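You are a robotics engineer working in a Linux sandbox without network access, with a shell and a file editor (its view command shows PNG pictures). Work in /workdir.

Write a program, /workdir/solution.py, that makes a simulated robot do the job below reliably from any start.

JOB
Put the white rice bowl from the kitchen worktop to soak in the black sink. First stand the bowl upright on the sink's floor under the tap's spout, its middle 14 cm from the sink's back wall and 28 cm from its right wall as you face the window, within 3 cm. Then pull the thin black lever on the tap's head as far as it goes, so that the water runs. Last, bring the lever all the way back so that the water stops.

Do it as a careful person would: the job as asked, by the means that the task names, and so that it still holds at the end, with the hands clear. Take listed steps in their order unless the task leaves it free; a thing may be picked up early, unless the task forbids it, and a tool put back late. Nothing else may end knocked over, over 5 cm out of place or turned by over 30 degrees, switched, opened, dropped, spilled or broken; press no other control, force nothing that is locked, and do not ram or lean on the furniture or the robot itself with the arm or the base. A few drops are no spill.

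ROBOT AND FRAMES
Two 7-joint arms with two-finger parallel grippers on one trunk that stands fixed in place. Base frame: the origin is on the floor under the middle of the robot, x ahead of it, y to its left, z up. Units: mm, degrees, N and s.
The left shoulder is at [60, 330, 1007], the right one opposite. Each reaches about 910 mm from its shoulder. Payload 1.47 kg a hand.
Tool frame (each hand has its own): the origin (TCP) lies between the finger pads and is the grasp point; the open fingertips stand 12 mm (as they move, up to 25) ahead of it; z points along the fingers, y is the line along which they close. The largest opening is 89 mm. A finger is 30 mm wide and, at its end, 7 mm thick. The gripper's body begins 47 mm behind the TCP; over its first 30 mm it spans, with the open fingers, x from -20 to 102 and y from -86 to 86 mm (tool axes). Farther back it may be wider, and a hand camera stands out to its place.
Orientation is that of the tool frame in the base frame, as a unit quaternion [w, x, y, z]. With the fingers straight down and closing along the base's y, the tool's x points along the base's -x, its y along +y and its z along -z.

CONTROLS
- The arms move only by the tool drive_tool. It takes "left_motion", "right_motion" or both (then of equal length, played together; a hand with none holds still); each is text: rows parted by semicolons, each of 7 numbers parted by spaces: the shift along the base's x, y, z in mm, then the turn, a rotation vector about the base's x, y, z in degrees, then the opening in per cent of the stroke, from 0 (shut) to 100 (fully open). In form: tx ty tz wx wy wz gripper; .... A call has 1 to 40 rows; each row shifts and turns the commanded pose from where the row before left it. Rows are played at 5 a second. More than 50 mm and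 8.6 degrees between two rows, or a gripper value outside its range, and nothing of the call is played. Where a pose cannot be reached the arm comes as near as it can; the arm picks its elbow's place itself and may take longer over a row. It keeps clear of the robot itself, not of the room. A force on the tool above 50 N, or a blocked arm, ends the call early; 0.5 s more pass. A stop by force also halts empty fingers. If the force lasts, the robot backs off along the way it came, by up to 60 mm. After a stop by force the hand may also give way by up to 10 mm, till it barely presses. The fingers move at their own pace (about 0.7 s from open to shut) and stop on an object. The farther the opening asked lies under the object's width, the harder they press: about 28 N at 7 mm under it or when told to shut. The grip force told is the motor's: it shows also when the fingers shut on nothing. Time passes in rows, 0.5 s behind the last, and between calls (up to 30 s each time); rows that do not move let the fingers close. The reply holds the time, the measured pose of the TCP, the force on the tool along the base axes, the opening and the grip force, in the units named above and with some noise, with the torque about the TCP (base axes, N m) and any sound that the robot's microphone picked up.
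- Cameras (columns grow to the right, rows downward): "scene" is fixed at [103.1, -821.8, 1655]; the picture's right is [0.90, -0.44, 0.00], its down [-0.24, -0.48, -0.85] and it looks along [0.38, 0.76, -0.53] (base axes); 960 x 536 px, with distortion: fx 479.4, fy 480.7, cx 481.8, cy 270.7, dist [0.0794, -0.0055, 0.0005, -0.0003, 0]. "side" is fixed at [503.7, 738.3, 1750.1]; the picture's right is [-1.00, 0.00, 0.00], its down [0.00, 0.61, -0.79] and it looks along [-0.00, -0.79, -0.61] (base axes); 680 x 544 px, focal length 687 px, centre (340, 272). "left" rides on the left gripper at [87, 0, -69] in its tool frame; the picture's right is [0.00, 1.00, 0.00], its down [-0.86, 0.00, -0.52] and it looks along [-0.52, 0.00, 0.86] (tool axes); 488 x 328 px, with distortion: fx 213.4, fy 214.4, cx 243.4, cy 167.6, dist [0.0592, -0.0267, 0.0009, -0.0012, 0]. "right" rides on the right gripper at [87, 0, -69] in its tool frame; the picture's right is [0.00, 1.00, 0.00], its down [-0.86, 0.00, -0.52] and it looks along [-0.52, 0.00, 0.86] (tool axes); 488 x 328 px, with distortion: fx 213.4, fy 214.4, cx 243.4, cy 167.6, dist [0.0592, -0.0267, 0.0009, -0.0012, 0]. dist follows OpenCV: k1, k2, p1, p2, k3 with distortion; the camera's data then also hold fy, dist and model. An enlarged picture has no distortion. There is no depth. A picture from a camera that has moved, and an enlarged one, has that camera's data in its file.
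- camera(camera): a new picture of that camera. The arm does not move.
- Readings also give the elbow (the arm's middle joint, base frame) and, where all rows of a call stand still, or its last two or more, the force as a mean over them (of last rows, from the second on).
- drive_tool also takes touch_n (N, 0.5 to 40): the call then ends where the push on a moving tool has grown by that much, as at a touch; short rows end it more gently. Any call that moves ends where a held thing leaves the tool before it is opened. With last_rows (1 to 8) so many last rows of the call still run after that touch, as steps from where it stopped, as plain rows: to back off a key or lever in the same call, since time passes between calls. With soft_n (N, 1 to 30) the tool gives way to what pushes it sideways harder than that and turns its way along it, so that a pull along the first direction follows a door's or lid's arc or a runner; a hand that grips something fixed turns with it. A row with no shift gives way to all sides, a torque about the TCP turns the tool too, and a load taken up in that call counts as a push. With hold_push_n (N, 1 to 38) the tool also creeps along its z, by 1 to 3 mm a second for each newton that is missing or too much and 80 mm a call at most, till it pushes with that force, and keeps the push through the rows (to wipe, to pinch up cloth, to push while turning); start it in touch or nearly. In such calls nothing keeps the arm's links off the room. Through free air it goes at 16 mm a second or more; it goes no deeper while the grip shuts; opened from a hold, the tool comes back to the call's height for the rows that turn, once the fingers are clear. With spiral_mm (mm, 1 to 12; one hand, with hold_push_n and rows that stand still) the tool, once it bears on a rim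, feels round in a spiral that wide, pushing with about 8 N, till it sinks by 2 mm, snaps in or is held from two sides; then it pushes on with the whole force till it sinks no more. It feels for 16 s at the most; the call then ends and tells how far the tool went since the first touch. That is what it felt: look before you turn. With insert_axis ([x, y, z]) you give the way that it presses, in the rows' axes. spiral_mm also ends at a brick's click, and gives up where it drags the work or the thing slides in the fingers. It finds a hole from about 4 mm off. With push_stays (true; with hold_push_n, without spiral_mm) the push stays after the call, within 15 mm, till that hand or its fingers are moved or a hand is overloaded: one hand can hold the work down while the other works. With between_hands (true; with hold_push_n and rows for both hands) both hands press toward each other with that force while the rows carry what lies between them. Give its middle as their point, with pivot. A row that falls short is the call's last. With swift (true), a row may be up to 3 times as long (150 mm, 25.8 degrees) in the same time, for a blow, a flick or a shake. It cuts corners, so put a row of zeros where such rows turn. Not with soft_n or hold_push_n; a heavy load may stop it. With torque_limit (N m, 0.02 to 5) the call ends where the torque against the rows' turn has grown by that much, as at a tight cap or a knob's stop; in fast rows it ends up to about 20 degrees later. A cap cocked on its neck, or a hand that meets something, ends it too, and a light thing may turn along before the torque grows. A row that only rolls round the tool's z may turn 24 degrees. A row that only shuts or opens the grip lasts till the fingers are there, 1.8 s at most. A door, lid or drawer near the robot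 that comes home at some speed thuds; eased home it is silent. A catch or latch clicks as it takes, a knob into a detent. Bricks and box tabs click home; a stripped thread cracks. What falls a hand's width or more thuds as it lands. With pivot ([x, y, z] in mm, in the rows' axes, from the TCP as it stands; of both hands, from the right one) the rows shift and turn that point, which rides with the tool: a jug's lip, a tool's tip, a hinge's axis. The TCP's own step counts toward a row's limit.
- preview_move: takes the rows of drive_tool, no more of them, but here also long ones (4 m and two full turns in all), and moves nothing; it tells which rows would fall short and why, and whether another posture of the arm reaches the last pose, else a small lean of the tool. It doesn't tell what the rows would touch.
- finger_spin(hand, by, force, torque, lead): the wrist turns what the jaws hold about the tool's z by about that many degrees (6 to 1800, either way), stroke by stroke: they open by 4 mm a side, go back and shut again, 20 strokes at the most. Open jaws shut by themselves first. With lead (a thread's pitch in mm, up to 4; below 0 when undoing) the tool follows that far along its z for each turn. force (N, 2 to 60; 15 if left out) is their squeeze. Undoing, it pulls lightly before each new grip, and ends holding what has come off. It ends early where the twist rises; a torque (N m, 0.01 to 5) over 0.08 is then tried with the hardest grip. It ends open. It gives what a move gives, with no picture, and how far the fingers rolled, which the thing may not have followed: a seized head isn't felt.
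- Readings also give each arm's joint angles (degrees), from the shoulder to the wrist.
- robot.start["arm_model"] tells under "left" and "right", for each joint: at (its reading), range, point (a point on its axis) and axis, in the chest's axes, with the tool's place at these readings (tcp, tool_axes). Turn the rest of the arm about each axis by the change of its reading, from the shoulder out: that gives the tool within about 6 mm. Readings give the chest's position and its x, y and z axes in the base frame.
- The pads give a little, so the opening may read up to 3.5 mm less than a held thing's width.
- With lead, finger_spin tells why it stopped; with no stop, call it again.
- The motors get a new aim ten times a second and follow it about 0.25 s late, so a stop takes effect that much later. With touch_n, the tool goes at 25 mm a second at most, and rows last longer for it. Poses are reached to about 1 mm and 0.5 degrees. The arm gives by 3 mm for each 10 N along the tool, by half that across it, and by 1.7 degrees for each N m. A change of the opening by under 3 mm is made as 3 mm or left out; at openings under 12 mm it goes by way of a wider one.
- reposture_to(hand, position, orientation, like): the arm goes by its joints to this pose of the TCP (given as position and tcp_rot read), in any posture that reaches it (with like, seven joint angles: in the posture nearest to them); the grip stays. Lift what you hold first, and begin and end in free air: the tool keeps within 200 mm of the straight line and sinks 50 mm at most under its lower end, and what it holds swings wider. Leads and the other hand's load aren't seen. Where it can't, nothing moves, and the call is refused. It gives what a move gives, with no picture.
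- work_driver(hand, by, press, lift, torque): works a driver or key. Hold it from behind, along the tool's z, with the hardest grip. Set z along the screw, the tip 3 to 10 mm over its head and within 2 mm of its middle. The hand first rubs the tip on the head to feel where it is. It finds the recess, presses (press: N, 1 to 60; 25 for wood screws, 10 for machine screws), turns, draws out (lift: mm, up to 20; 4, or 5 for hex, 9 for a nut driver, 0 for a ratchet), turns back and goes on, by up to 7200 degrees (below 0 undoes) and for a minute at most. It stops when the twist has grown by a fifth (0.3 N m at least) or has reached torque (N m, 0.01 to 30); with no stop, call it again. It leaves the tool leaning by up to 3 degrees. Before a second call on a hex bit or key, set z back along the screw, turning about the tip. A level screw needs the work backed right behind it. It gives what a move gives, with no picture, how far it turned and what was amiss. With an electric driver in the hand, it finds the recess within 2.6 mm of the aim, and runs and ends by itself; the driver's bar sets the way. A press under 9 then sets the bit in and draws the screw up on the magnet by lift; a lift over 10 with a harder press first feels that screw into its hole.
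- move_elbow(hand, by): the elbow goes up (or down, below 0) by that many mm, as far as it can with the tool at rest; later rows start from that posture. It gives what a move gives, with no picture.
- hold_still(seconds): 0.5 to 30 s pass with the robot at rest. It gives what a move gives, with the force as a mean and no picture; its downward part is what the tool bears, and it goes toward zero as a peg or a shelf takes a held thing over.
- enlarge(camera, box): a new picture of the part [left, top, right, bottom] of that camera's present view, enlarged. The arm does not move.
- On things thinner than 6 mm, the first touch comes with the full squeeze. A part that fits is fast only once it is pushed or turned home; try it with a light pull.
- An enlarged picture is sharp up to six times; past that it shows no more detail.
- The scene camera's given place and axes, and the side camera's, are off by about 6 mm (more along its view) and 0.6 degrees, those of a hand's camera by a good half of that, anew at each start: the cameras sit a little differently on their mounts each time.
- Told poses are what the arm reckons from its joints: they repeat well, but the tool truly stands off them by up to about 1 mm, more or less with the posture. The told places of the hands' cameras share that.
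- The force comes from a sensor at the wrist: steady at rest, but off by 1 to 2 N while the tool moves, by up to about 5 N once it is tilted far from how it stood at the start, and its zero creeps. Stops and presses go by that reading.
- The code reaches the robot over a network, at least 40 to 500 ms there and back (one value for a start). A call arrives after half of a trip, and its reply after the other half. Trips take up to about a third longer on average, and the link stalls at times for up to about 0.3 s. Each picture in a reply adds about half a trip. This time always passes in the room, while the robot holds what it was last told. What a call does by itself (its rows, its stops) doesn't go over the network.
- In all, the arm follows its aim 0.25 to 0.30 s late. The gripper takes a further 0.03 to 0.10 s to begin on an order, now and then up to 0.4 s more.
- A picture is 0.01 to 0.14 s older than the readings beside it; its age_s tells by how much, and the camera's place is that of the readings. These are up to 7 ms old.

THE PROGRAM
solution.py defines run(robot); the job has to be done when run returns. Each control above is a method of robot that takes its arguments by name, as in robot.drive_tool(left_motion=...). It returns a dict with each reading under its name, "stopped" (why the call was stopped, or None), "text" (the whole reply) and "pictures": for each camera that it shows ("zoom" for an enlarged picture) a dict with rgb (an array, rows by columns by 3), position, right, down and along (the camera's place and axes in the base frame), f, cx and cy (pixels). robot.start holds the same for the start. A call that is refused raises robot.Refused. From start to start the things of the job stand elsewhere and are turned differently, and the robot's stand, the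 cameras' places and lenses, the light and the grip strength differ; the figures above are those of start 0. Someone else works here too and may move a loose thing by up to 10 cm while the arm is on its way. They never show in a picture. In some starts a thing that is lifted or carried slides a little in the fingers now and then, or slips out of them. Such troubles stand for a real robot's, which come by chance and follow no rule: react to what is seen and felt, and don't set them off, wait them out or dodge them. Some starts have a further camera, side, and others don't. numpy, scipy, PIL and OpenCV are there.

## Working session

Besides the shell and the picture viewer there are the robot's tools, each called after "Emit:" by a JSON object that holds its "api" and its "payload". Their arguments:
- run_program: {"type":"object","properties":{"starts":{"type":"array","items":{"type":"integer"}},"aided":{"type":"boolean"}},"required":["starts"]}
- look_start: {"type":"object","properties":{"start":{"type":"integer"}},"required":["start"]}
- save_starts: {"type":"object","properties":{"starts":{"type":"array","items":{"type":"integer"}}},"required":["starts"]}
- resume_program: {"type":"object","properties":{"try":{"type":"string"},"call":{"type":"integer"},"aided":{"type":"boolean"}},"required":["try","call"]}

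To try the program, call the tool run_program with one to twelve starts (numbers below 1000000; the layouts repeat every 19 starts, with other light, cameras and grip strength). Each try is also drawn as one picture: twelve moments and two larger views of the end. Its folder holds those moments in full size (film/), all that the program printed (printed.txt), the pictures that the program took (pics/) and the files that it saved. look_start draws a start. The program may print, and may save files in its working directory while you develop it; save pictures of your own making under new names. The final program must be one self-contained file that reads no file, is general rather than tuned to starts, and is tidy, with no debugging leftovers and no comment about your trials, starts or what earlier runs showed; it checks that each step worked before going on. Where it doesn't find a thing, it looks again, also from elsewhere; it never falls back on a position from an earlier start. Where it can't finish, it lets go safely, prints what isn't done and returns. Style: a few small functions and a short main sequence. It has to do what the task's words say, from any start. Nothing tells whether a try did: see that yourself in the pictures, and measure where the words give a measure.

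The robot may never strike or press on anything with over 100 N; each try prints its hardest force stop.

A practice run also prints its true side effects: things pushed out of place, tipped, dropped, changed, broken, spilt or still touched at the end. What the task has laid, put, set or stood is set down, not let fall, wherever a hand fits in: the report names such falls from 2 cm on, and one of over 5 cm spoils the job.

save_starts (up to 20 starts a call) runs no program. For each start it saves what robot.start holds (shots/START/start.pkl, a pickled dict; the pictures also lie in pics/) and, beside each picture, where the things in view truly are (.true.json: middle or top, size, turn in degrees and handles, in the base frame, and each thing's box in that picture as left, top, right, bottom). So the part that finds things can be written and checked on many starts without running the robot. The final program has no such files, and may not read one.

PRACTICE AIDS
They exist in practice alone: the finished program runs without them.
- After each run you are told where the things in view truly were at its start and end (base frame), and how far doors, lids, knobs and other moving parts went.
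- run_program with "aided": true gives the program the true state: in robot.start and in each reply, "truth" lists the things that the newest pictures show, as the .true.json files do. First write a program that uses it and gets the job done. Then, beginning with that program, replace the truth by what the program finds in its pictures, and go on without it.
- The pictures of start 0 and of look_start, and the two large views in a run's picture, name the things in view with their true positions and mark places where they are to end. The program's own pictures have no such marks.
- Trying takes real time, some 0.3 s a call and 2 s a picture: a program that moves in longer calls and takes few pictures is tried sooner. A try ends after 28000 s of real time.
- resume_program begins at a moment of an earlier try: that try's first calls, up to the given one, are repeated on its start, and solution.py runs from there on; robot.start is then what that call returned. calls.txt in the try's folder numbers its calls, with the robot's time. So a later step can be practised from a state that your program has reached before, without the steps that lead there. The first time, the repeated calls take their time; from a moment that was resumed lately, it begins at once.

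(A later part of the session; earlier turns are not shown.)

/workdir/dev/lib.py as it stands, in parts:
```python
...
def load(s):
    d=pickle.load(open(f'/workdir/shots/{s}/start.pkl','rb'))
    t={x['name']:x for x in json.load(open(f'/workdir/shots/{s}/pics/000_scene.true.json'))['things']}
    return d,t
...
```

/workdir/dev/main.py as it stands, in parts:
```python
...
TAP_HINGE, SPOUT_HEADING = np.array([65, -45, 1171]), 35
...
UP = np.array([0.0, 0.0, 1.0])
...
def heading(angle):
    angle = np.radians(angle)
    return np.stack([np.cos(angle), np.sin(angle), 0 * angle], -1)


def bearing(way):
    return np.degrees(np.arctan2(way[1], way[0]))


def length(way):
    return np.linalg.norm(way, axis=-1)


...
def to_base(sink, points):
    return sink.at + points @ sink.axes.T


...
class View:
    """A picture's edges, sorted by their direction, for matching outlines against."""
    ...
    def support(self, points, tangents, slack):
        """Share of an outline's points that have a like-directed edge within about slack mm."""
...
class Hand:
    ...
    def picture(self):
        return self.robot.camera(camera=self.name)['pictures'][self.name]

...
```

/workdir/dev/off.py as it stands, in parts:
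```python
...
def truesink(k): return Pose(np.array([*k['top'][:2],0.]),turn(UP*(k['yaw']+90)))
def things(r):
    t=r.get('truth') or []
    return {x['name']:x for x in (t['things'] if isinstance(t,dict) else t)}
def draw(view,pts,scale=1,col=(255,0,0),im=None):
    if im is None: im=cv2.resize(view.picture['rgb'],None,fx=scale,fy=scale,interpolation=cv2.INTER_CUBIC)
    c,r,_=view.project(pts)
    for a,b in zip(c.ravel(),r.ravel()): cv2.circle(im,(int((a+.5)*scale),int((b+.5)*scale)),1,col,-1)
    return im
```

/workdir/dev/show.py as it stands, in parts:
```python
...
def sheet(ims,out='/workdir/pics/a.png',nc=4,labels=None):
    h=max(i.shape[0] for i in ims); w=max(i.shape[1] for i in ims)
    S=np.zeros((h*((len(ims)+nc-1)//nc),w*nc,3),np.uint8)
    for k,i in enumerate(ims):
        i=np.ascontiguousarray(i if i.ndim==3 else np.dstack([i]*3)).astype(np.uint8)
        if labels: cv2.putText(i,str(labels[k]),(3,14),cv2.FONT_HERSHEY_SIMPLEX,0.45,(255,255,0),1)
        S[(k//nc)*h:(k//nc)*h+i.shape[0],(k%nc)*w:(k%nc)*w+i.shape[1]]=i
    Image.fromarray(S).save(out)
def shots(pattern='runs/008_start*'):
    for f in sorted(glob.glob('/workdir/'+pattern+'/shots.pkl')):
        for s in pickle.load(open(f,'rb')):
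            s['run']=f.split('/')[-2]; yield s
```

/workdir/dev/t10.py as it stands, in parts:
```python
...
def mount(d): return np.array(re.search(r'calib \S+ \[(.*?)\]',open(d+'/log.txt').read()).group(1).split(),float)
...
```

View /workdir/pics/a.png

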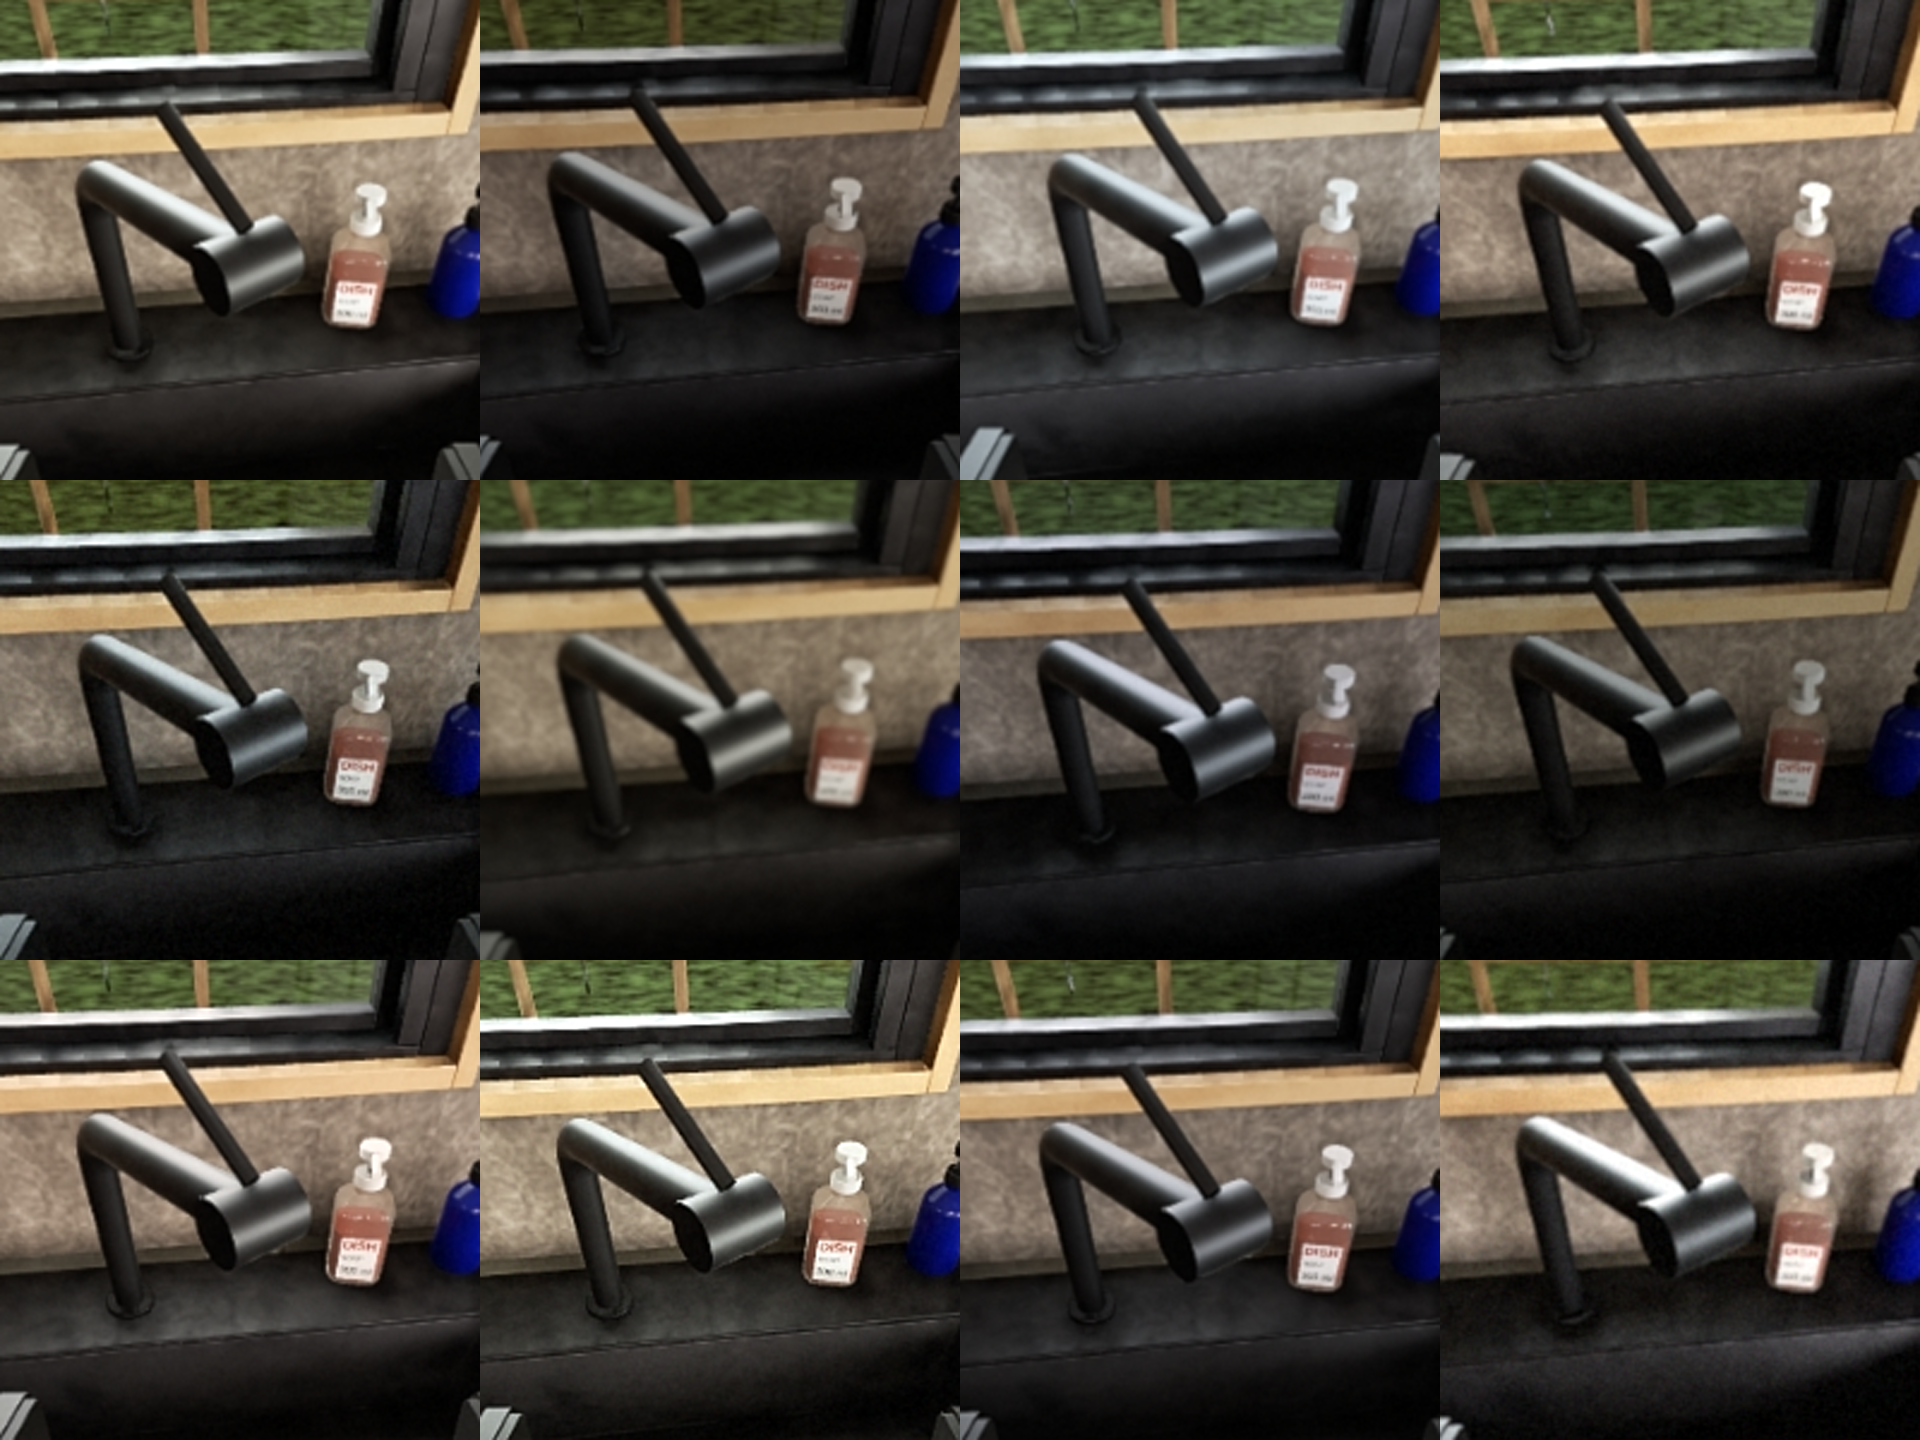

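```bash
cd /workdir && cat dev/main.py
```

```text
"""Stand the rice bowl under the tap in the sink, run the water and stop it again."""
from collections import namedtuple

import cv2
import numpy as np
from scipy.spatial.transform import Rotation

# Sizes in mm and degrees. The sink's frame has x toward the window and y to the left;
# its origin lies on the room's floor under the middle of the basin.
WORKTOP, BASIN_FLOOR = 930, 775
BASIN = np.array([200, 340])
GOAL = np.array([BASIN[0] - 140, 280 - BASIN[1], BASIN_FLOOR])
SINK_EDGES = [  # from, to, points; the darker side lies to the left
    ((-222, 345), (-222, -345), 20), ((320, -345), (320, 345), 20),
    ((300, 364), (-205, 364), 15), ((-205, -365), (300, -365), 15),
    ((-194, 320), (-194, -320), 12), ((350, -345), (350, 345), 8)]
BOWL_RADIUS, BOWL_HEIGHT, BOWL_FLARE = 57.5, 57, 27
TAP_HINGE, SPOUT_HEADING = np.array([65, -45, 1171]), 35
LEVER_SLOPE, LEVER_GRIP, LEVER_TRAVEL = 33, (45, 49), 40

UP = np.array([0.0, 0.0, 1.0])
MOUNT_PLAY = np.array([3, 3, 3, 0.35, 0.35, 0.35])

Pose = namedtuple('Pose', 'at axes')


class Unfinished(Exception):
    """A step that could not be done."""


# ---------------------------------------------------------------- geometry

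def heading(angle):
    angle = np.radians(angle)
    return np.stack([np.cos(angle), np.sin(angle), 0 * angle], -1)


def bearing(way):
    return np.degrees(np.arctan2(way[1], way[0]))


def length(way):
    return np.linalg.norm(way, axis=-1)


def turn(degrees):
    return Rotation.from_rotvec(degrees, degrees=True).as_matrix()


def grid(*ranges):
    return np.stack(np.meshgrid(*ranges), -1).reshape(-1, len(ranges)).astype(float)


def tool_axes(toward, lean, camera_side):
    """Fingers leaning from straight down toward a heading, the camera on the given side."""
    z = heading(toward) * np.sin(np.radians(lean)) - UP * np.cos(np.radians(lean))
    y = np.cross(z, camera_side)
    y /= length(y)
    return np.c_[np.cross(y, z), y, z]


def behind(pose, distance):
    return Pose(pose.at - pose.axes[:, 2] * distance, pose.axes)


def to_base(sink, points):
    return sink.at + points @ sink.axes.T


def to_sink(sink, points):
    return (points - sink.at) @ sink.axes


def ground(points):
    """Height of what lies under points given in the sink's frame."""
    return np.where((abs(points[..., :2]) < BASIN).all(-1), BASIN_FLOOR, WORKTOP)


# ---------------------------------------------------------------- seeing

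class View:
    """A picture's edges, sorted by their direction, for matching outlines against."""
    WAYS = 24

    def __init__(self, picture, mount=np.zeros(6)):
        self.picture, self.mount = picture, mount
        grey = cv2.GaussianBlur(cv2.resize(np.float32(picture['rgb']).mean(2), None, fx=2, fy=2), (0, 0), 1.4)
        dx, dy = cv2.Sobel(grey, -1, 1, 0), cv2.Sobel(grey, -1, 0, 1)
        flat = cv2.Canny(np.int16(dx), np.int16(dy), 18, 43, L2gradient=True) == 0
        way = np.arctan2(-dx, dy) * self.WAYS / (2 * np.pi)
        others = (flat | ((way - k + 1.2) % self.WAYS > 2.4) for k in range(self.WAYS))
        self.gaps = np.stack([cv2.convertScaleAbs(cv2.distanceTransform(np.uint8(o), cv2.DIST_L2, 5), alpha=4) for o in others])
        self.gaps[:, [0, -1]] = self.gaps[:, :, [0, -1]] = 255

    def project(self, points):
        """Column, row and depth of points, allowing for how the camera sits on its mount."""
        p = self.picture
        local = (points - p['position']) @ np.c_[p['right'], p['down'], p['along']]
        local = local - self.mount[..., :3] - np.cross(np.radians(self.mount[..., 3:]), local)
        depth = np.maximum(local[..., 2], 20)
        x, y = local[..., 0] / depth, local[..., 1] / depth
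        k1, k2, p1, p2, k3 = p.get('dist', np.zeros(5))
        r = np.minimum(x * x + y * y, 2)
        gain = 1 + r * (k1 + r * (k2 + r * k3))
        x, y = x * gain + 2 * p1 * x * y + p2 * (r + 2 * x * x), y * gain + 2 * p2 * x * y + p1 * (r + 2 * y * y)
        return p['f'] * x + p['cx'], p.get('fy', p['f']) * y + p['cy'], depth

    def support(self, points, tangents, slack):
        """Share of an outline's points that have a like-directed edge within about slack mm."""
        (col, row, depth), (col2, row2, _) = self.project(points), self.project(points + tangents)
        way = np.round(np.arctan2(row2 - row, col2 - col) * self.WAYS / (2 * np.pi)) % self.WAYS
        cell = np.ravel_multi_index(np.int32([way, 2 * row + 1, 2 * col + 1]), self.gaps.shape, mode='clip')
        gap = self.gaps.take(cell)
        return np.mean((gap < 255) / (1 + (gap / 8 * depth / self.picture['f'] / slack) ** 2), -1)


def climb(score, start, spread, rounds=14):
    """The best score near start, and where it is."""
    random, cover = np.random.default_rng(0), np.diag(np.square(spread))
    for _ in range(rounds):
        steps = random.multivariate_normal(0 * start, cover, 300)
        steps = steps[np.argsort(-score(start + steps))[:30]]
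        start, cover = start + steps.mean(0), steps.T @ steps / len(steps)
    return score(start[None])[0], start


def match(views, outline, guesses, spread, slack):
    """Refine the likeliest guesses; gives the best one's support, summed over the views, and its values."""
    def score(values, slack=slack):
        points, tangents = outline(values)
        return sum(view.support(points, tangents, slack) for view in views)

    batches = np.array_split(guesses, len(guesses) // 500 + 1)
    rough = np.concatenate([score(batch, 1.5 * spread[0]) for batch in batches])
    return max((climb(score, guess, spread) for guess in guesses[np.argsort(-rough)[:5]]), key=lambda fit: fit[0])


def sink_outline(places):
    """The black rim's edges for rows of x, y, yaw."""
    flat = np.concatenate([np.linspace(a, b, n) for a, b, n in SINK_EDGES])
    ways = np.concatenate([[np.sign(np.subtract(b, a))] * n for a, b, n in SINK_EDGES])
    axes = np.stack([heading(places[:, 2]), heading(places[:, 2] + 90)], 1)
    return places[:, None, :3] * [1, 1, 0] + flat @ axes + UP * (WORKTOP + 2), ways @ axes


def bowl_outline(feet):
    """The white rim of upright bowls that stand at these places."""
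    ring = heading(np.arange(0, 360, 6))
    return feet[:, None] + UP * BOWL_HEIGHT + ring * BOWL_RADIUS, np.cross(ring, UP)


def see_sink(pictures):
    """The sink's x, y and yaw, roughly, or None."""
    guesses = grid(range(350, 951, 25), range(-800, 801, 25), range(-68, 69, 4))
    support, place = match([View(p) for p in pictures], sink_outline, guesses, (10, 10, 2), 6)
    note('sink', support, place)
    return place if support > 0.25 * len(pictures) else None


def see_bowl(views, sink, least, near=None):
    """Where the bowl's foot stands, anywhere on the worktop or in the basin or near a place, or None."""
    spots = grid(range(-300, 260, 8), range(-900, 901, 8))
    spots = to_base(sink, np.c_[spots, ground(spots)])
    if near is not None:
        spots = spots[length(spots - near) < 130]
    support, foot = match(views, bowl_outline, spots, (3, 3, 3), 2)
    note('bowl', support, foot)
    return foot if support > least else None


# ---------------------------------------------------------------- moving

class Hand:
    """One arm with its gripper and camera."""

    def __init__(self, robot, name):
        self.robot, self.name, self.reply = robot, name, robot.start
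        self.shoulder = np.add(robot.start['chest position'], robot.start['arm_model'][name]['point'][0])
        self.opening, self.mount = 100, np.zeros(6)

    def read(self, key):
        return np.array(self.reply[f'{self.name}_{key}'], float)

    @property
    def pose(self):
        return Pose(self.read('position'), Rotation.from_quat(np.roll(self.read('tcp_rot'), -1)).as_matrix())

    @property
    def holds(self):
        return self.opening == 0 and self.read('width') > 1.2

    def picture(self):
        return self.robot.camera(camera=self.name)['pictures'][self.name]

    def look(self):
        return View(self.picture(), self.mount)

    def drive(self, rows, **options):
        """Play rows of shift and turn; False if something stopped them."""
        for first in range(0, len(rows), 40):
            text = ';'.join(' '.join(f'{v:.3f}' for v in (*row, self.opening)) for row in rows[first:first + 40])
            self.reply = self.robot.drive_tool(**{f'{self.name}_motion': text}, **options)
            if self.reply['stopped']:
                return False
        return True

    def move(self, *poses, step=35, **options):
        """Go straight from pose to pose; True if the hand got to the last."""
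        rows = []
        for last, pose in zip((self.pose, *poses), poses):
            shift, spin = pose.at - last.at, Rotation.from_matrix(pose.axes @ last.axes.T).as_rotvec(degrees=True)
            count = int(max(length(shift) / step, length(spin) / 7)) + 1
            rows += [np.r_[shift, spin] / count] * count
        return self.drive(rows, **options) and length(self.pose.at - poses[-1].at) < 5

    def jaws(self, opening, **options):
        self.opening = opening
        self.drive(np.zeros((5, 6)), **options)

    def stand_by(self, toward):
        """Take a plain posture high over the worktop: elbow up, fingers down, camera outward."""
        pose = Pose(self.shoulder + heading(toward) * 330 + UP * 280, tool_axes(toward, 0, heading(toward)))
        joints = [toward if self.name == 'right' else -toward, 0, 0, 90, 0, 70, 0]
        quaternion = np.roll(Rotation.from_matrix(pose.axes).as_quat(), 1)
        try:
            self.reply = self.robot.reposture_to(hand=self.name, position=pose.at.tolist(),
                                                 orientation=quaternion.tolist(), like=[float(j) for j in joints])
        except self.robot.Refused:
            self.move(pose)

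    def overlook(self, point):
        """Rise and bring the camera over a point of the worktop, or as near as is easy."""
        way = (point - self.shoulder)[:2]
        toward = bearing(way)
        high = self.shoulder + heading(toward) * np.clip(length(way) - 220, 250, 560) + UP * 340
        at, axes = self.pose
        self.move(Pose(at + UP * max(0, 1080 - at[2]), axes), Pose(high, tool_axes(toward, 45, UP)))


# ---------------------------------------------------------------- finding the sink

def find_sink(robot, hands):
    """The sink's rough place, from where the cameras stand or else from higher up."""
    place = see_sink([robot.start['pictures'][name] for name in ('scene', 'left', 'right')])
    for hand in hands:
        if place is None:
            hand.stand_by(0)
            hand.overlook(hand.shoulder + heading(0) * 550)
            place = see_sink([hand.picture(), robot.camera(camera='scene')['pictures']['scene']])
    if place is None:
        raise Unfinished('the sink was not found')
    return Pose(place * [1, 1, 0], turn(UP * place[2]))


def measure_sink(hand, sink):
    """Fit the sink's place and the camera's seat on its mount together, from differently turned views."""
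    views = [View(hand.robot.start['pictures'][hand.name])]
    spread = np.r_[5, 5, 0.5, MOUNT_PLAY]

    def score(values):
        outline = sink_outline(values)
        for view in views:
            view.mount = values[:, None, 3:]
        return sum(view.support(*outline, 2.5) for view in views) - 0.002 * length(values[:, 3:] / MOUNT_PLAY) ** 2

    for aside in (0, -150, 150):
        hand.overlook(to_base(sink, np.array([0, aside, 0])))
        views.append(View(hand.picture()))
        guesses = grid(range(-48, 49, 8), range(-48, 49, 8), range(-3, 4)) + [*sink.at[:2], bearing(sink.axes[:, 0])]
        support, place = match(views[-1:], sink_outline, guesses, (4, 4, 0.5), 5)
        note('survey', support, place)
        support, values = climb(score, np.r_[place, np.zeros(6)], spread, 30)
        hand.mount = views[-1].mount = values[3:]
        note('calib', support, values, views[-1].support(*sink_outline(values[None]), 2.5))
        if views[-1].support(*sink_outline(values[None]), 2.5) > 0.45:
            return Pose(values[:3] * [1, 1, 0], turn(UP * values[2]))
    raise Unfinished('the sink could not be measured')


def pick_hand(hands, sink, bowl):
    """The hand with the shorter reach to its work; the other one stands aside."""
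    places = [to_base(sink, GOAL)] + ([] if bowl is None else [bowl])
    hand, idle = sorted(hands, key=lambda h: length((places - h.shoulder)[:, :2]).max())
    idle.stand_by(80 * np.sign(idle.shoulder[1]))
    hand.stand_by(bearing(sink.at - hand.shoulder))
    hand.opening = 0
    return hand


# ---------------------------------------------------------------- the bowl

def search_bowl(hand, sink):
    """Look over the basin and the worktop round it until the bowl is seen."""
    hand.opening = 0
    for spot in ((0, -150), (-150, -450), (0, 150), (-150, 450), (0, -650), (150, -250)):
        hand.overlook(to_base(sink, np.r_[spot, 0]))
        bowl = see_bowl([hand.look()], sink, 0.6)
        if bowl is not None:
            return bowl
    raise Unfinished('the bowl was not found standing upright')


def rim_pose(bowl, toward, side):
    """Fingers astride the bowl's wall and in line with it."""
    axes = tool_axes(toward, BOWL_FLARE, heading(toward + 90 * side))
    return Pose(bowl + UP * BOWL_HEIGHT - heading(toward) * (BOWL_RADIUS - 1.5) + axes[:, 2] * 14, axes)


def choose_grip(hand, sink, bowl):
    """The heading and camera side that keep the hand off the basin's walls and the wrist in easy reach."""
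    body = np.r_[grid((-25, 110), (-80, 80), (-47, -100)), grid((-55, 55), (-55, 55), (-150, -210))]
    outward, onward = bearing(bowl - hand.shoulder), bearing(to_base(sink, GOAL) - hand.shoulder)

    def cost(grip):
        pose = rim_pose(bowl, *grip)
        points = to_sink(sink, to_base(pose, body))
        in_wall = np.minimum((abs(points[:, :2]) - BASIN + 15).max(1), WORKTOP + 15 - points[:, 2]).max()
        reach = length((behind(pose, 247).at - hand.shoulder)[:2])
        return 10 * max(in_wall, 0) + 2 * max(reach - 540, 240 - reach, 0) + 50 * length(heading(grip[0]) - heading(onward))

    return min(((outward - side * angle, side) for angle in range(0, 181, 10) for side in (1, -1)), key=cost)


def take_bowl(hand, sink, bowl):
    """Close in by stages, making sure at each that the bowl is still there. Gives the grip, or None."""
    grip = choose_grip(hand, sink, bowl)
    note('grip', *grip)
    hand.opening = 50
    start = behind(rim_pose(bowl, *grip), 120)
    if not hand.move(Pose(start.at + UP * max(0, min(hand.pose.at[2], 1080) - start.at[2]), start.axes), start):
        return None
    for distance, options in ((60, {}), (0, {'step': 5, 'touch_n': 4}), (None, {})):
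        seen = see_bowl([hand.look()], sink, 0.55, near=bowl)
        if seen is None or length(seen - bowl) > (25 if distance == 60 else 6):
            return None
        bowl = seen
        if distance is not None and not hand.move(behind(rim_pose(bowl, *grip), distance), **options):
            return None
    hand.jaws(0)
    return (bowl, *grip) if hand.holds else None


def carry_bowl(hand, sink, bowl, toward, side):
    """Carry the bowl low over the worktop and down into the basin, till it hangs just over its place."""
    goal = to_base(sink, GOAL)
    onward = bearing(goal - hand.shoulder)
    clear = to_base(sink, np.clip(to_sink(sink, bowl), GOAL - [30, 150, 0], GOAL + [30, 150, 200]))
    return (hand.move(rim_pose(bowl + UP * 30, toward, side), step=10) and hand.holds
            and hand.move(rim_pose(clear + UP * 30, onward, side), rim_pose(goal + UP * 25, onward, side), step=25))


def let_go(hand):
    """Lower a held bowl till it stands, open the fingers and draw them back."""
    if hand.holds:
        at, axes = hand.pose
        hand.move(Pose(np.r_[at[:2], BASIN_FLOOR + 35], axes), step=2, touch_n=3)
    hand.jaws(max(hand.opening, 40))
    hand.move(behind(hand.pose, 50), step=15)
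    hand.move(behind(hand.pose, 70))


def put_bowl_in_sink(hand, sink, bowl):
    """Bring the bowl to its place, finding it anew whenever it has moved or slipped."""
    goal = to_base(sink, GOAL)
    for _ in range(10):
        bowl = search_bowl(hand, sink) if bowl is None else bowl
        if length(bowl - goal) < 15:
            return
        held = take_bowl(hand, sink, bowl)
        if held and carry_bowl(hand, sink, *held):
            bowl = goal
        if held or hand.pose.at[2] < bowl[2] + 130:
            let_go(hand)
        bowl = see_bowl([hand.look()], sink, 0.6, near=bowl)
    raise Unfinished('the bowl is not at its place in the sink')


# ---------------------------------------------------------------- the tap

def swing_lever(hand, hinge, axis, unloaded, sweep):
    """Turn the gripped lever about its hinge till it bears on its stop; gives the angle it went."""
    start = hand.pose
    arc = [Pose(hinge + turn(axis * a) @ (start.at - hinge), turn(axis * a) @ start.axes) for a in range(2, sweep, 2)]
    hand.move(*arc, soft_n=3)
    for _ in range(14):
        arm = hand.pose.at - hinge
        force, torque = hand.read('force') - unloaded[0], hand.read('torque') - unloaded[1]
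        gone = Rotation.from_matrix(hand.pose.axes @ start.axes.T).as_rotvec(degrees=True) @ axis
        note('lever', gone, (np.cross(arm, force) / 1000 + torque) @ axis)
        if (np.cross(arm, force) / 1000 + torque) @ axis < -0.5:
            return gone
        hand.drive([np.r_[turn(axis * 1.5) @ arm - arm, axis * 1.5], np.zeros(6)])
    return 0


def run_water(hand, sink):
    hinge, spout = to_base(sink, TAP_HINGE), bearing(sink.axes[:, 0]) + SPOUT_HEADING
    axis = np.cross(heading(spout), UP)
    toward = spout - 42
    view = Pose(hinge - heading(toward) * 170 + UP * 55, tool_axes(toward, 75, UP))
    hand.opening = 100
    hand.move(Pose(hand.pose.at + UP * 150, hand.pose.axes), view)
    hand.look()
    middle = hinge + heading(spout) * LEVER_GRIP[0] + UP * LEVER_GRIP[1]
    toward = spout - np.clip(spout - bearing(middle - hand.shoulder), -32, 32)
    grip = Pose(middle, tool_axes(toward, 70, turn(axis * LEVER_SLOPE) @ heading(spout)))
    hand.opening = 36
    hand.move(behind(grip, 150), behind(grip, 45))
    if not hand.move(grip, step=5, touch_n=5):
        raise Unfinished('the lever was not reached')
    unloaded = hand.read('force'), hand.read('torque')
    hand.jaws(0, soft_n=2)
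    if not 6 < hand.read('width') < 13:
        raise Unfinished('the lever was not gripped')
    opened = swing_lever(hand, hinge, axis, unloaded, 34)
    hand.jaws(0, soft_n=3)
    shut = swing_lever(hand, hinge, -axis, unloaded, 34)
    hand.jaws(0, soft_n=3)
    hand.jaws(36)
    hand.move(behind(hand.pose, 45), step=15)
    hand.opening = 100
    hand.move(behind(grip, 150), view)
    hand.look()
    note('swung', opened, shut)


def run(robot):
    hands = [Hand(robot, 'left'), Hand(robot, 'right')]
    try:
        sink = find_sink(robot, hands)
        bowl = see_bowl([View(p) for p in robot.start['pictures'].values()], sink, 0.7)
        hand = pick_hand(hands, sink, bowl)
        sink = measure_sink(hand, sink)
        put_bowl_in_sink(hand, sink, bowl)
        run_water(hand, sink)
        hand.overlook(sink.at)
        see_bowl([hand.look()], sink, 0.6)
    except Unfinished as reason:
        print('Not done:', reason)
```

```bash
cd /workdir && cat dev/harness.py; cat dev/off.py; cat dev/show.py; cat dev/t9.py; cat dev/t10.py; cat dev/rep.py; ls runs | tail -40
```

```text
# ---- development harness
import pickle, time, traceback
np.set_printoptions(suppress=True, precision=2, linewidth=220)
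_LOG = open('log.txt', 'w')
def note(*a):
    print('  NOTE', *[np.round(x, 2) if not isinstance(x, str) else x for x in a], file=_LOG, flush=True)
def _things(r):
    t = r.get('truth') or []
    return {x['name']: x for x in (t['things'] if isinstance(t, dict) else t)}
class _Spy:
    def __init__(s, robot): s._r = robot; s.start = robot.start; s.Refused = robot.Refused; s.shots = []; s.n = 0; s.last = robot.start
    def __getattr__(s, name):
        def call(**kw):
            s.n += 1
            try: r = getattr(s._r, name)(**kw)
            except s._r.Refused as e:
                print(s.n, name, 'REFUSED', e, file=_LOG, flush=True); raise
            h = kw.get('hand') or kw.get('camera') or ('left' if 'left_motion' in kw else 'right')
            t = _things(r); b = t.get('rice bowl'); l = t.get('kitchen tap lever')
            tr = (b and (b['centre'], b['tilt']), l and l['now'])
            if name == 'camera':
                s.shots.append(dict(n=s.n, pic=r['pictures'][h], truth=t, cam=h, pose=(s.last.get(h + '_position'), s.last.get(h + '_tcp_rot'))))
                print(s.n, 'camera', h, 't', r.get('t'), tr, file=_LOG, flush=True)
            elif h + '_position' in r:
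                s.last = r
                o = {k: v for k, v in kw.items() if not k.endswith('motion') and k not in ('position', 'orientation', 'like', 'hand')}
                extra = [(k, str(v)[:90]) for k, v in r.items() if not k.startswith(('left_', 'right_', 'chest', 'pictures', 'arm_model', 'stopped')) and k not in ('t', 'text', 'truth') and v is not None and 'allow' not in k]
                g = lambda k: np.array(r[h + '_' + k])
                print(s.n, name[:5], h, kw.get(h + '_motion', '').count(';') + 1, o, 't', r['t'], 'p', g('position'), 'F', g('force'), 'w', g('width'), 'q', g('joint angles').round().astype(int), 'el', g('elbow').round().astype(int), tr if t else '', r['stopped'] or '', extra or '', file=_LOG, flush=True)
            return r
        return call
_run = run
def run(robot):
    spy = _Spy(robot)
    try: _run(spy)
    except Exception: traceback.print_exc(); traceback.print_exc(file=_LOG)
    pickle.dump(dict(shots=spy.shots, start={k: v for k, v in robot.start.items()}), open('shots.pkl', 'wb'))
    _LOG.flush()
import sys,glob,pickle,time; sys.path.insert(0,'/workdir/dev')
from show import sheet,shots,load
import main as M
from main import *
NOTES=[]
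M.note=lambda *a: NOTES.append(a)
np.set_printoptions(suppress=True,precision=2,linewidth=200)
def truesink(k): return Pose(np.array([*k['top'][:2],0.]),turn(UP*(k['yaw']+90)))
def things(r):
    t=r.get('truth') or []
    return {x['name']:x for x in (t['things'] if isinstance(t,dict) else t)}
def draw(view,pts,scale=1,col=(255,0,0),im=None):
    if im is None: im=cv2.resize(view.picture['rgb'],None,fx=scale,fy=scale,interpolation=cv2.INTER_CUBIC)
    c,r,_=view.project(pts)
    for a,b in zip(c.ravel(),r.ravel()): cv2.circle(im,(int((a+.5)*scale),int((b+.5)*scale)),1,col,-1)
    return im
import sys; sys.path.insert(0,'/workdir/dev')
from lib import *
import glob
def sheet(ims,out='/workdir/pics/a.png',nc=4,labels=None):
    h=max(i.shape[0] for i in ims); w=max(i.shape[1] for i in ims)
    S=np.zeros((h*((len(ims)+nc-1)//nc),w*nc,3),np.uint8)
    for k,i in enumerate(ims):
        i=np.ascontiguousarray(i if i.ndim==3 else np.dstack([i]*3)).astype(np.uint8)
        if labels: cv2.putText(i,str(labels[k]),(3,14),cv2.FONT_HERSHEY_SIMPLEX,0.45,(255,255,0),1)
        S[(k//nc)*h:(k//nc)*h+i.shape[0],(k%nc)*w:(k%nc)*w+i.shape[1]]=i
    Image.fromarray(S).save(out)
def shots(pattern='runs/008_start*'):
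    for f in sorted(glob.glob('/workdir/'+pattern+'/shots.pkl')):
        for s in pickle.load(open(f,'rb')):
            s['run']=f.split('/')[-2]; yield s
from off import *
def tap_outline(taps,eye,L=215,rs=15,rr=15,rh=20,rrod=5,h0=19,slope=33,parts=range(4)):
    hinge=taps[:,:3]*[1,1,0]+UP*1171; out=heading(taps[:,2]); axis=np.cross(out,UP); up=out*0+UP
    def tip(a): a=np.radians(a)[:,None]; return out*np.cos(a)+UP*np.sin(a)
    P=[(hinge+tip(taps[:,3]+90)*h0,tip(taps[:,3]+slope),(10,70),rrod),(hinge,axis,(-22,22),rh),(hinge,out,(60,L-20),rs),(hinge+out*L,-up,(40,150),rr)]
    pts=[];tan=[]
    for i in parts:
        start,way,span,r=P[i]
        line=start[:,None]+way[:,None]*np.linspace(*span,10)[:,None]
        side=np.cross(way[:,None],line-eye); side*=r/length(side)[...,None]
        pts+=[line+side,line-side]; tan+=[line*0+way[:,None],line*0-way[:,None]]
    return np.concatenate(pts,1),np.concatenate(tan,1)
import re
V=[]
for s in (0,4,9):
    S=pickle.load(open(f'/workdir/runs/009_start{s}/shots.pkl','rb')); x=S['shots'][-3]
    m=np.array(re.search(r'calib \S+ \[(.*)\]',open(f'/workdir/runs/009_start{s}/log.txt').read()).group(1).split(),float)[3:]
    k=truesink(things(S['start'])['kitchen sink']); t=np.r_[to_base(k,TAP_HINGE)[:2],bearing(k.axes[:,0])+35,0]
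    V.append((View(x['pic'],m),t))
def sup(sign=1,**kw):
    r=[]
    for v,t in V:
        p,tn=tap_outline(t[None],v.picture['position'],**kw); r.append(v.support(p,tn*sign,1.5)[0])
    return round(np.mean(r),2)
print(sup(1),sup(-1))
sg=1 if sup(1)>sup(-1) else -1
print([(L,sup(sg,L=L,parts=[3])) for L in range(190,250,3)])
L=max(range(190,250),key=lambda L:sup(sg,L=L,parts=[3])); print(L)
for k,vals,p in (('rr',np.arange(12,18),3),('rs',np.arange(12,18),2),('rh',np.arange(17,24),1),('rrod',np.arange(3.5,6.6,.5),0),('h0',np.arange(15,24),0),('slope',np.arange(30,37),0)):
    print(k,[(float(x),float(sup(sg,L=L,parts=[p],**{k:x}))) for x in vals])
sheet([draw(v,tap_outline(t[None],v.picture['position'],L=L)[0],4)[200:850,600:1200] for v,t in V],nc=3)
for v,t in V:
    f=lambda x:(lambda p,tn:(p,tn*sg))(*tap_outline(x,v.picture['position'],L=L))
    sc,b=match([v],f,t+grid(range(-30,31,5),range(-30,31,5),range(-8,9,2),range(0,41,8))+[1,2,.5,0],(2,2,1,2),1.5); print(sc,b-t)
from off import *
import re
def mount(d): return np.array(re.search(r'calib \S+ \[(.*?)\]',open(d+'/log.txt').read()).group(1).split(),float)
if __name__=='__main__':
  ims=[]
  for d in sorted(glob.glob('/workdir/runs/010_start*')):
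    S=pickle.load(open(d+'/shots.pkl','rb')); k=things(S['start'])['kitchen sink']
    print(d[-7:],mount(d)[:3]-[*k['top'][:2],k['yaw']+90])
    ims.append(cv2.resize(S['shots'][-3]['pic']['rgb'][20:220,140:340],(480,480),interpolation=cv2.INTER_CUBIC))
  sheet(ims)
import sys,glob,re,pickle,numpy as np
for d in sorted(glob.glob(f'/workdir/runs/{sys.argv[1]}_start*'),key=lambda d:int(d.split('start')[-1])):
    L=open(d+'/log.txt').read().splitlines()
    print(d.split('/')[-1], ' '.join(re.sub(r'\s+',' ',l[7:].split('[')[0] if 'calib' not in l else 'calib '+l.split('[')[-1]) for l in L if 'NOTE' in l and 'NOTE lever' not in l))
    for l in L:
        if ('stopped' in l and 'as much as was asked' not in l) or 'reach' in l or 'REFUSED' in l or 'Error' in l or l.rstrip().endswith(')]'): print('     ',l[:110],'...',l[l.find(' el ')+20:][:330])
002_start0
003_start0
003_start4
004_start0
004_start4
005_start0
005_start4
006_start0
006_start4
007_start0
007_start4
008_start0
008_start1
008_start10
008_start11
008_start12
008_start2
008_start3
008_start5
008_start6
008_start7
008_start8
008_start9
009_start0
009_start4
009_start9
010_start20
010_start21
010_start22
010_start24
010_start25
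010_start26
010_start27
010_start29
010_start32
010_start34
010_start35
010_start37
```

```bash
cd /workdir/dev && cat > t11.py <<'EOF'
from t10 import *
V=[]
for d in sorted(glob.glob('/workdir/runs/010_start*')):
    S=pickle.load(open(d+'/shots.pkl','rb')); k=truesink(things(S['start'])['kitchen sink'])
    x=S['shots'][-3]
    V.append((View(x['pic'],mount(d)[3:]),k,x,S))
if __name__=='__main__':
    print(V[0][2]['truth'].keys())
    for n in V[0][2]['truth']:
        if 'tap' in n: print(V[0][2]['truth'][n])
    print(things(V[0][3]['start'])['kitchen sink'])
    ims=[]
    for v,k,x,S in V[:2]:
        h=to_base(k,TAP_HINGE); out=heading(bearing(k.axes[:,0])+35)
        pts=np.array([h+out*a+UP*b for a in range(-40,281,20) for b in range(-240,81,20)])
        ims.append(draw(v,pts,3)[:800,300:1100])
    sheet(ims,nc=2)
EOF
python3 t11.py
```

```text
dict_keys(['rice bowl', 'kitchen sink', 'kitchen tap lever', 'dish soap pump'])
{'name': 'kitchen tap lever', 'centre': [735.0, -13.0, 1211.0], 'handles': [[750.0, -2.0, 1223.0]], 'moves': 'turns', 'axis': [0.57, -0.82, 0.0], 'pivot': [710.0, -30.0, 1171.0], 'now': -0.0, 'shut_open': [0.0, 40.0]}
{'name': 'kitchen sink', 'top': [645.0, 15.0, 775.0], 'size': [620.0, 340.0], 'yaw': -90.0}
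```

View /workdir/pics/a.png

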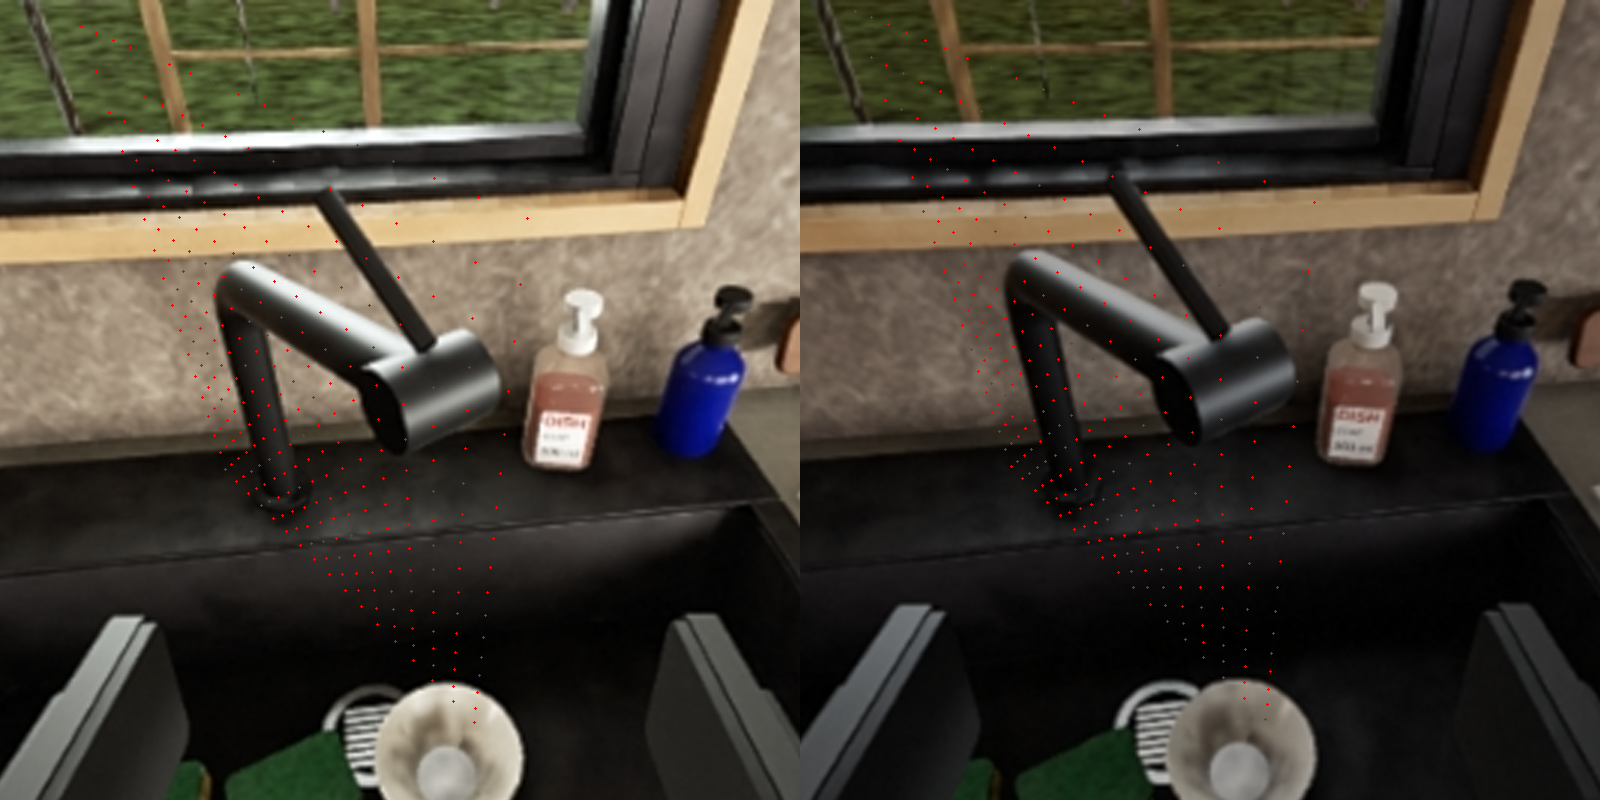

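```bash
cd /workdir/dev && cat > t12.py <<'EOF'
from t11 import *
from scipy.optimize import minimize
def cyl(start,way,span,r,eye,n=10):
    line=start+way*np.linspace(*span,n)[:,None]
    side=np.cross(way,line-eye); side*=r/length(side)[...,None]
    return np.r_[line+side,line-side],np.r_[line*0-way,line*0+way]
def ev(f,slack=1.5,half=None):
    r=[]
    for v,k,x,S in V:
        h=np.array(x['truth']['kitchen tap lever']['pivot']); out=heading(bearing(k.axes[:,0])+35)
        p,t=cyl(*f(h,out,np.cross(out,UP)),v.picture['position'])
        if half is not None: p,t=p[half*10:half*10+10],t[half*10:half*10+10]
        r.append(v.support(p,t,slack))
    return np.mean(r)
def d(out,a): return out*np.cos(np.radians(a))+UP*np.sin(np.radians(a))
res=sorted([(round(ev(lambda h,o,a:(h+o*L,-UP,(40,140),r)),2),L,r) for L in range(170,260,3) for r in (12,14,15,16,18)])[::-1][:6]; print('riser',res)
res=sorted([(round(ev(lambda h,o,a:(h+UP*z,d(o,s),(50,170),r)),2),z,s,r) for z in range(-10,11,2) for s in range(-12,8,2) for r in (12,14,15,16,18)])[::-1][:6]; print('spout',res)
res=sorted([(round(ev(lambda h,o,a:(h+UP*z+o*x,a,(-22,22),r)),2),x,z,r) for z in range(-4,5,2) for x in range(-4,5,2) for r in (18,19,20,21,22)])[::-1][:6]; print('head',res)
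res=sorted([(round(ev(lambda h,o,a:(h+d(o,s+90)*h0,d(o,s),(15,80),r)),2),h0,s,r) for h0 in range(14,25) for s in range(29,39) for r in (4,4.5,5)])[::-1][:6]; print('rod',res)
EOF
python3 t12.py
```

```text
riser [(np.float64(0.28), 170, 16), (np.float64(0.28), 170, 15), (np.float64(0.26), 176, 18), (np.float64(0.26), 173, 18), (np.float64(0.26), 170, 12), (np.float64(0.24), 170, 14)]
spout [(np.float64(0.38), -2, -8, 12), (np.float64(0.37), -6, -6, 12), (np.float64(0.36), 2, -10, 12), (np.float64(0.36), 0, -8, 12), (np.float64(0.36), -4, -6, 12), (np.float64(0.36), -8, -6, 12)]
head [(np.float64(0.22), -4, -4, 18), (np.float64(0.19), -4, -4, 19), (np.float64(0.18), -2, -4, 18), (np.float64(0.18), -4, -2, 18), (np.float64(0.15), -4, -4, 20), (np.float64(0.14), -2, -4, 19)]
rod [(np.float64(0.68), 18, 31, 4.5), (np.float64(0.68), 17, 32, 4.5), (np.float64(0.67), 19, 30, 4.5), (np.float64(0.67), 17, 33, 4.5), (np.float64(0.67), 16, 33, 4.5), (np.float64(0.66), 18, 32, 4.5)]
```

```bash
cd /workdir/dev && cat > t13.py <<'EOF'
from t11 import *
ims=[]
for v,k,x,S in V[:6]:
    rgb=v.picture['rgb']; 
    e=(v.gaps.min(0)==0)
    im=cv2.resize(rgb,None,fx=2,fy=2,interpolation=cv2.INTER_CUBIC); im=np.uint8(255*(im/255.)**0.6)
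    im=cv2.resize(im,None,fx=2,fy=2,interpolation=cv2.INTER_CUBIC)
    E=np.kron(e,np.array([[1,0],[0,0]]))>0
    im[E]=(0,255,255)
    h=np.array(x['truth']['kitchen tap lever']['pivot']); out=heading(bearing(k.axes[:,0])+35); a=np.cross(out,UP)
    pts=np.array([h+a*t for t in range(-30,31,5)]+[h+out*t for t in range(0,200,10)])
    ims.append(draw(v,pts,4,im=im)[170:720,640:1160])
sheet(ims,nc=3)
EOF
python3 t13.py
```

```text
(no output)
```

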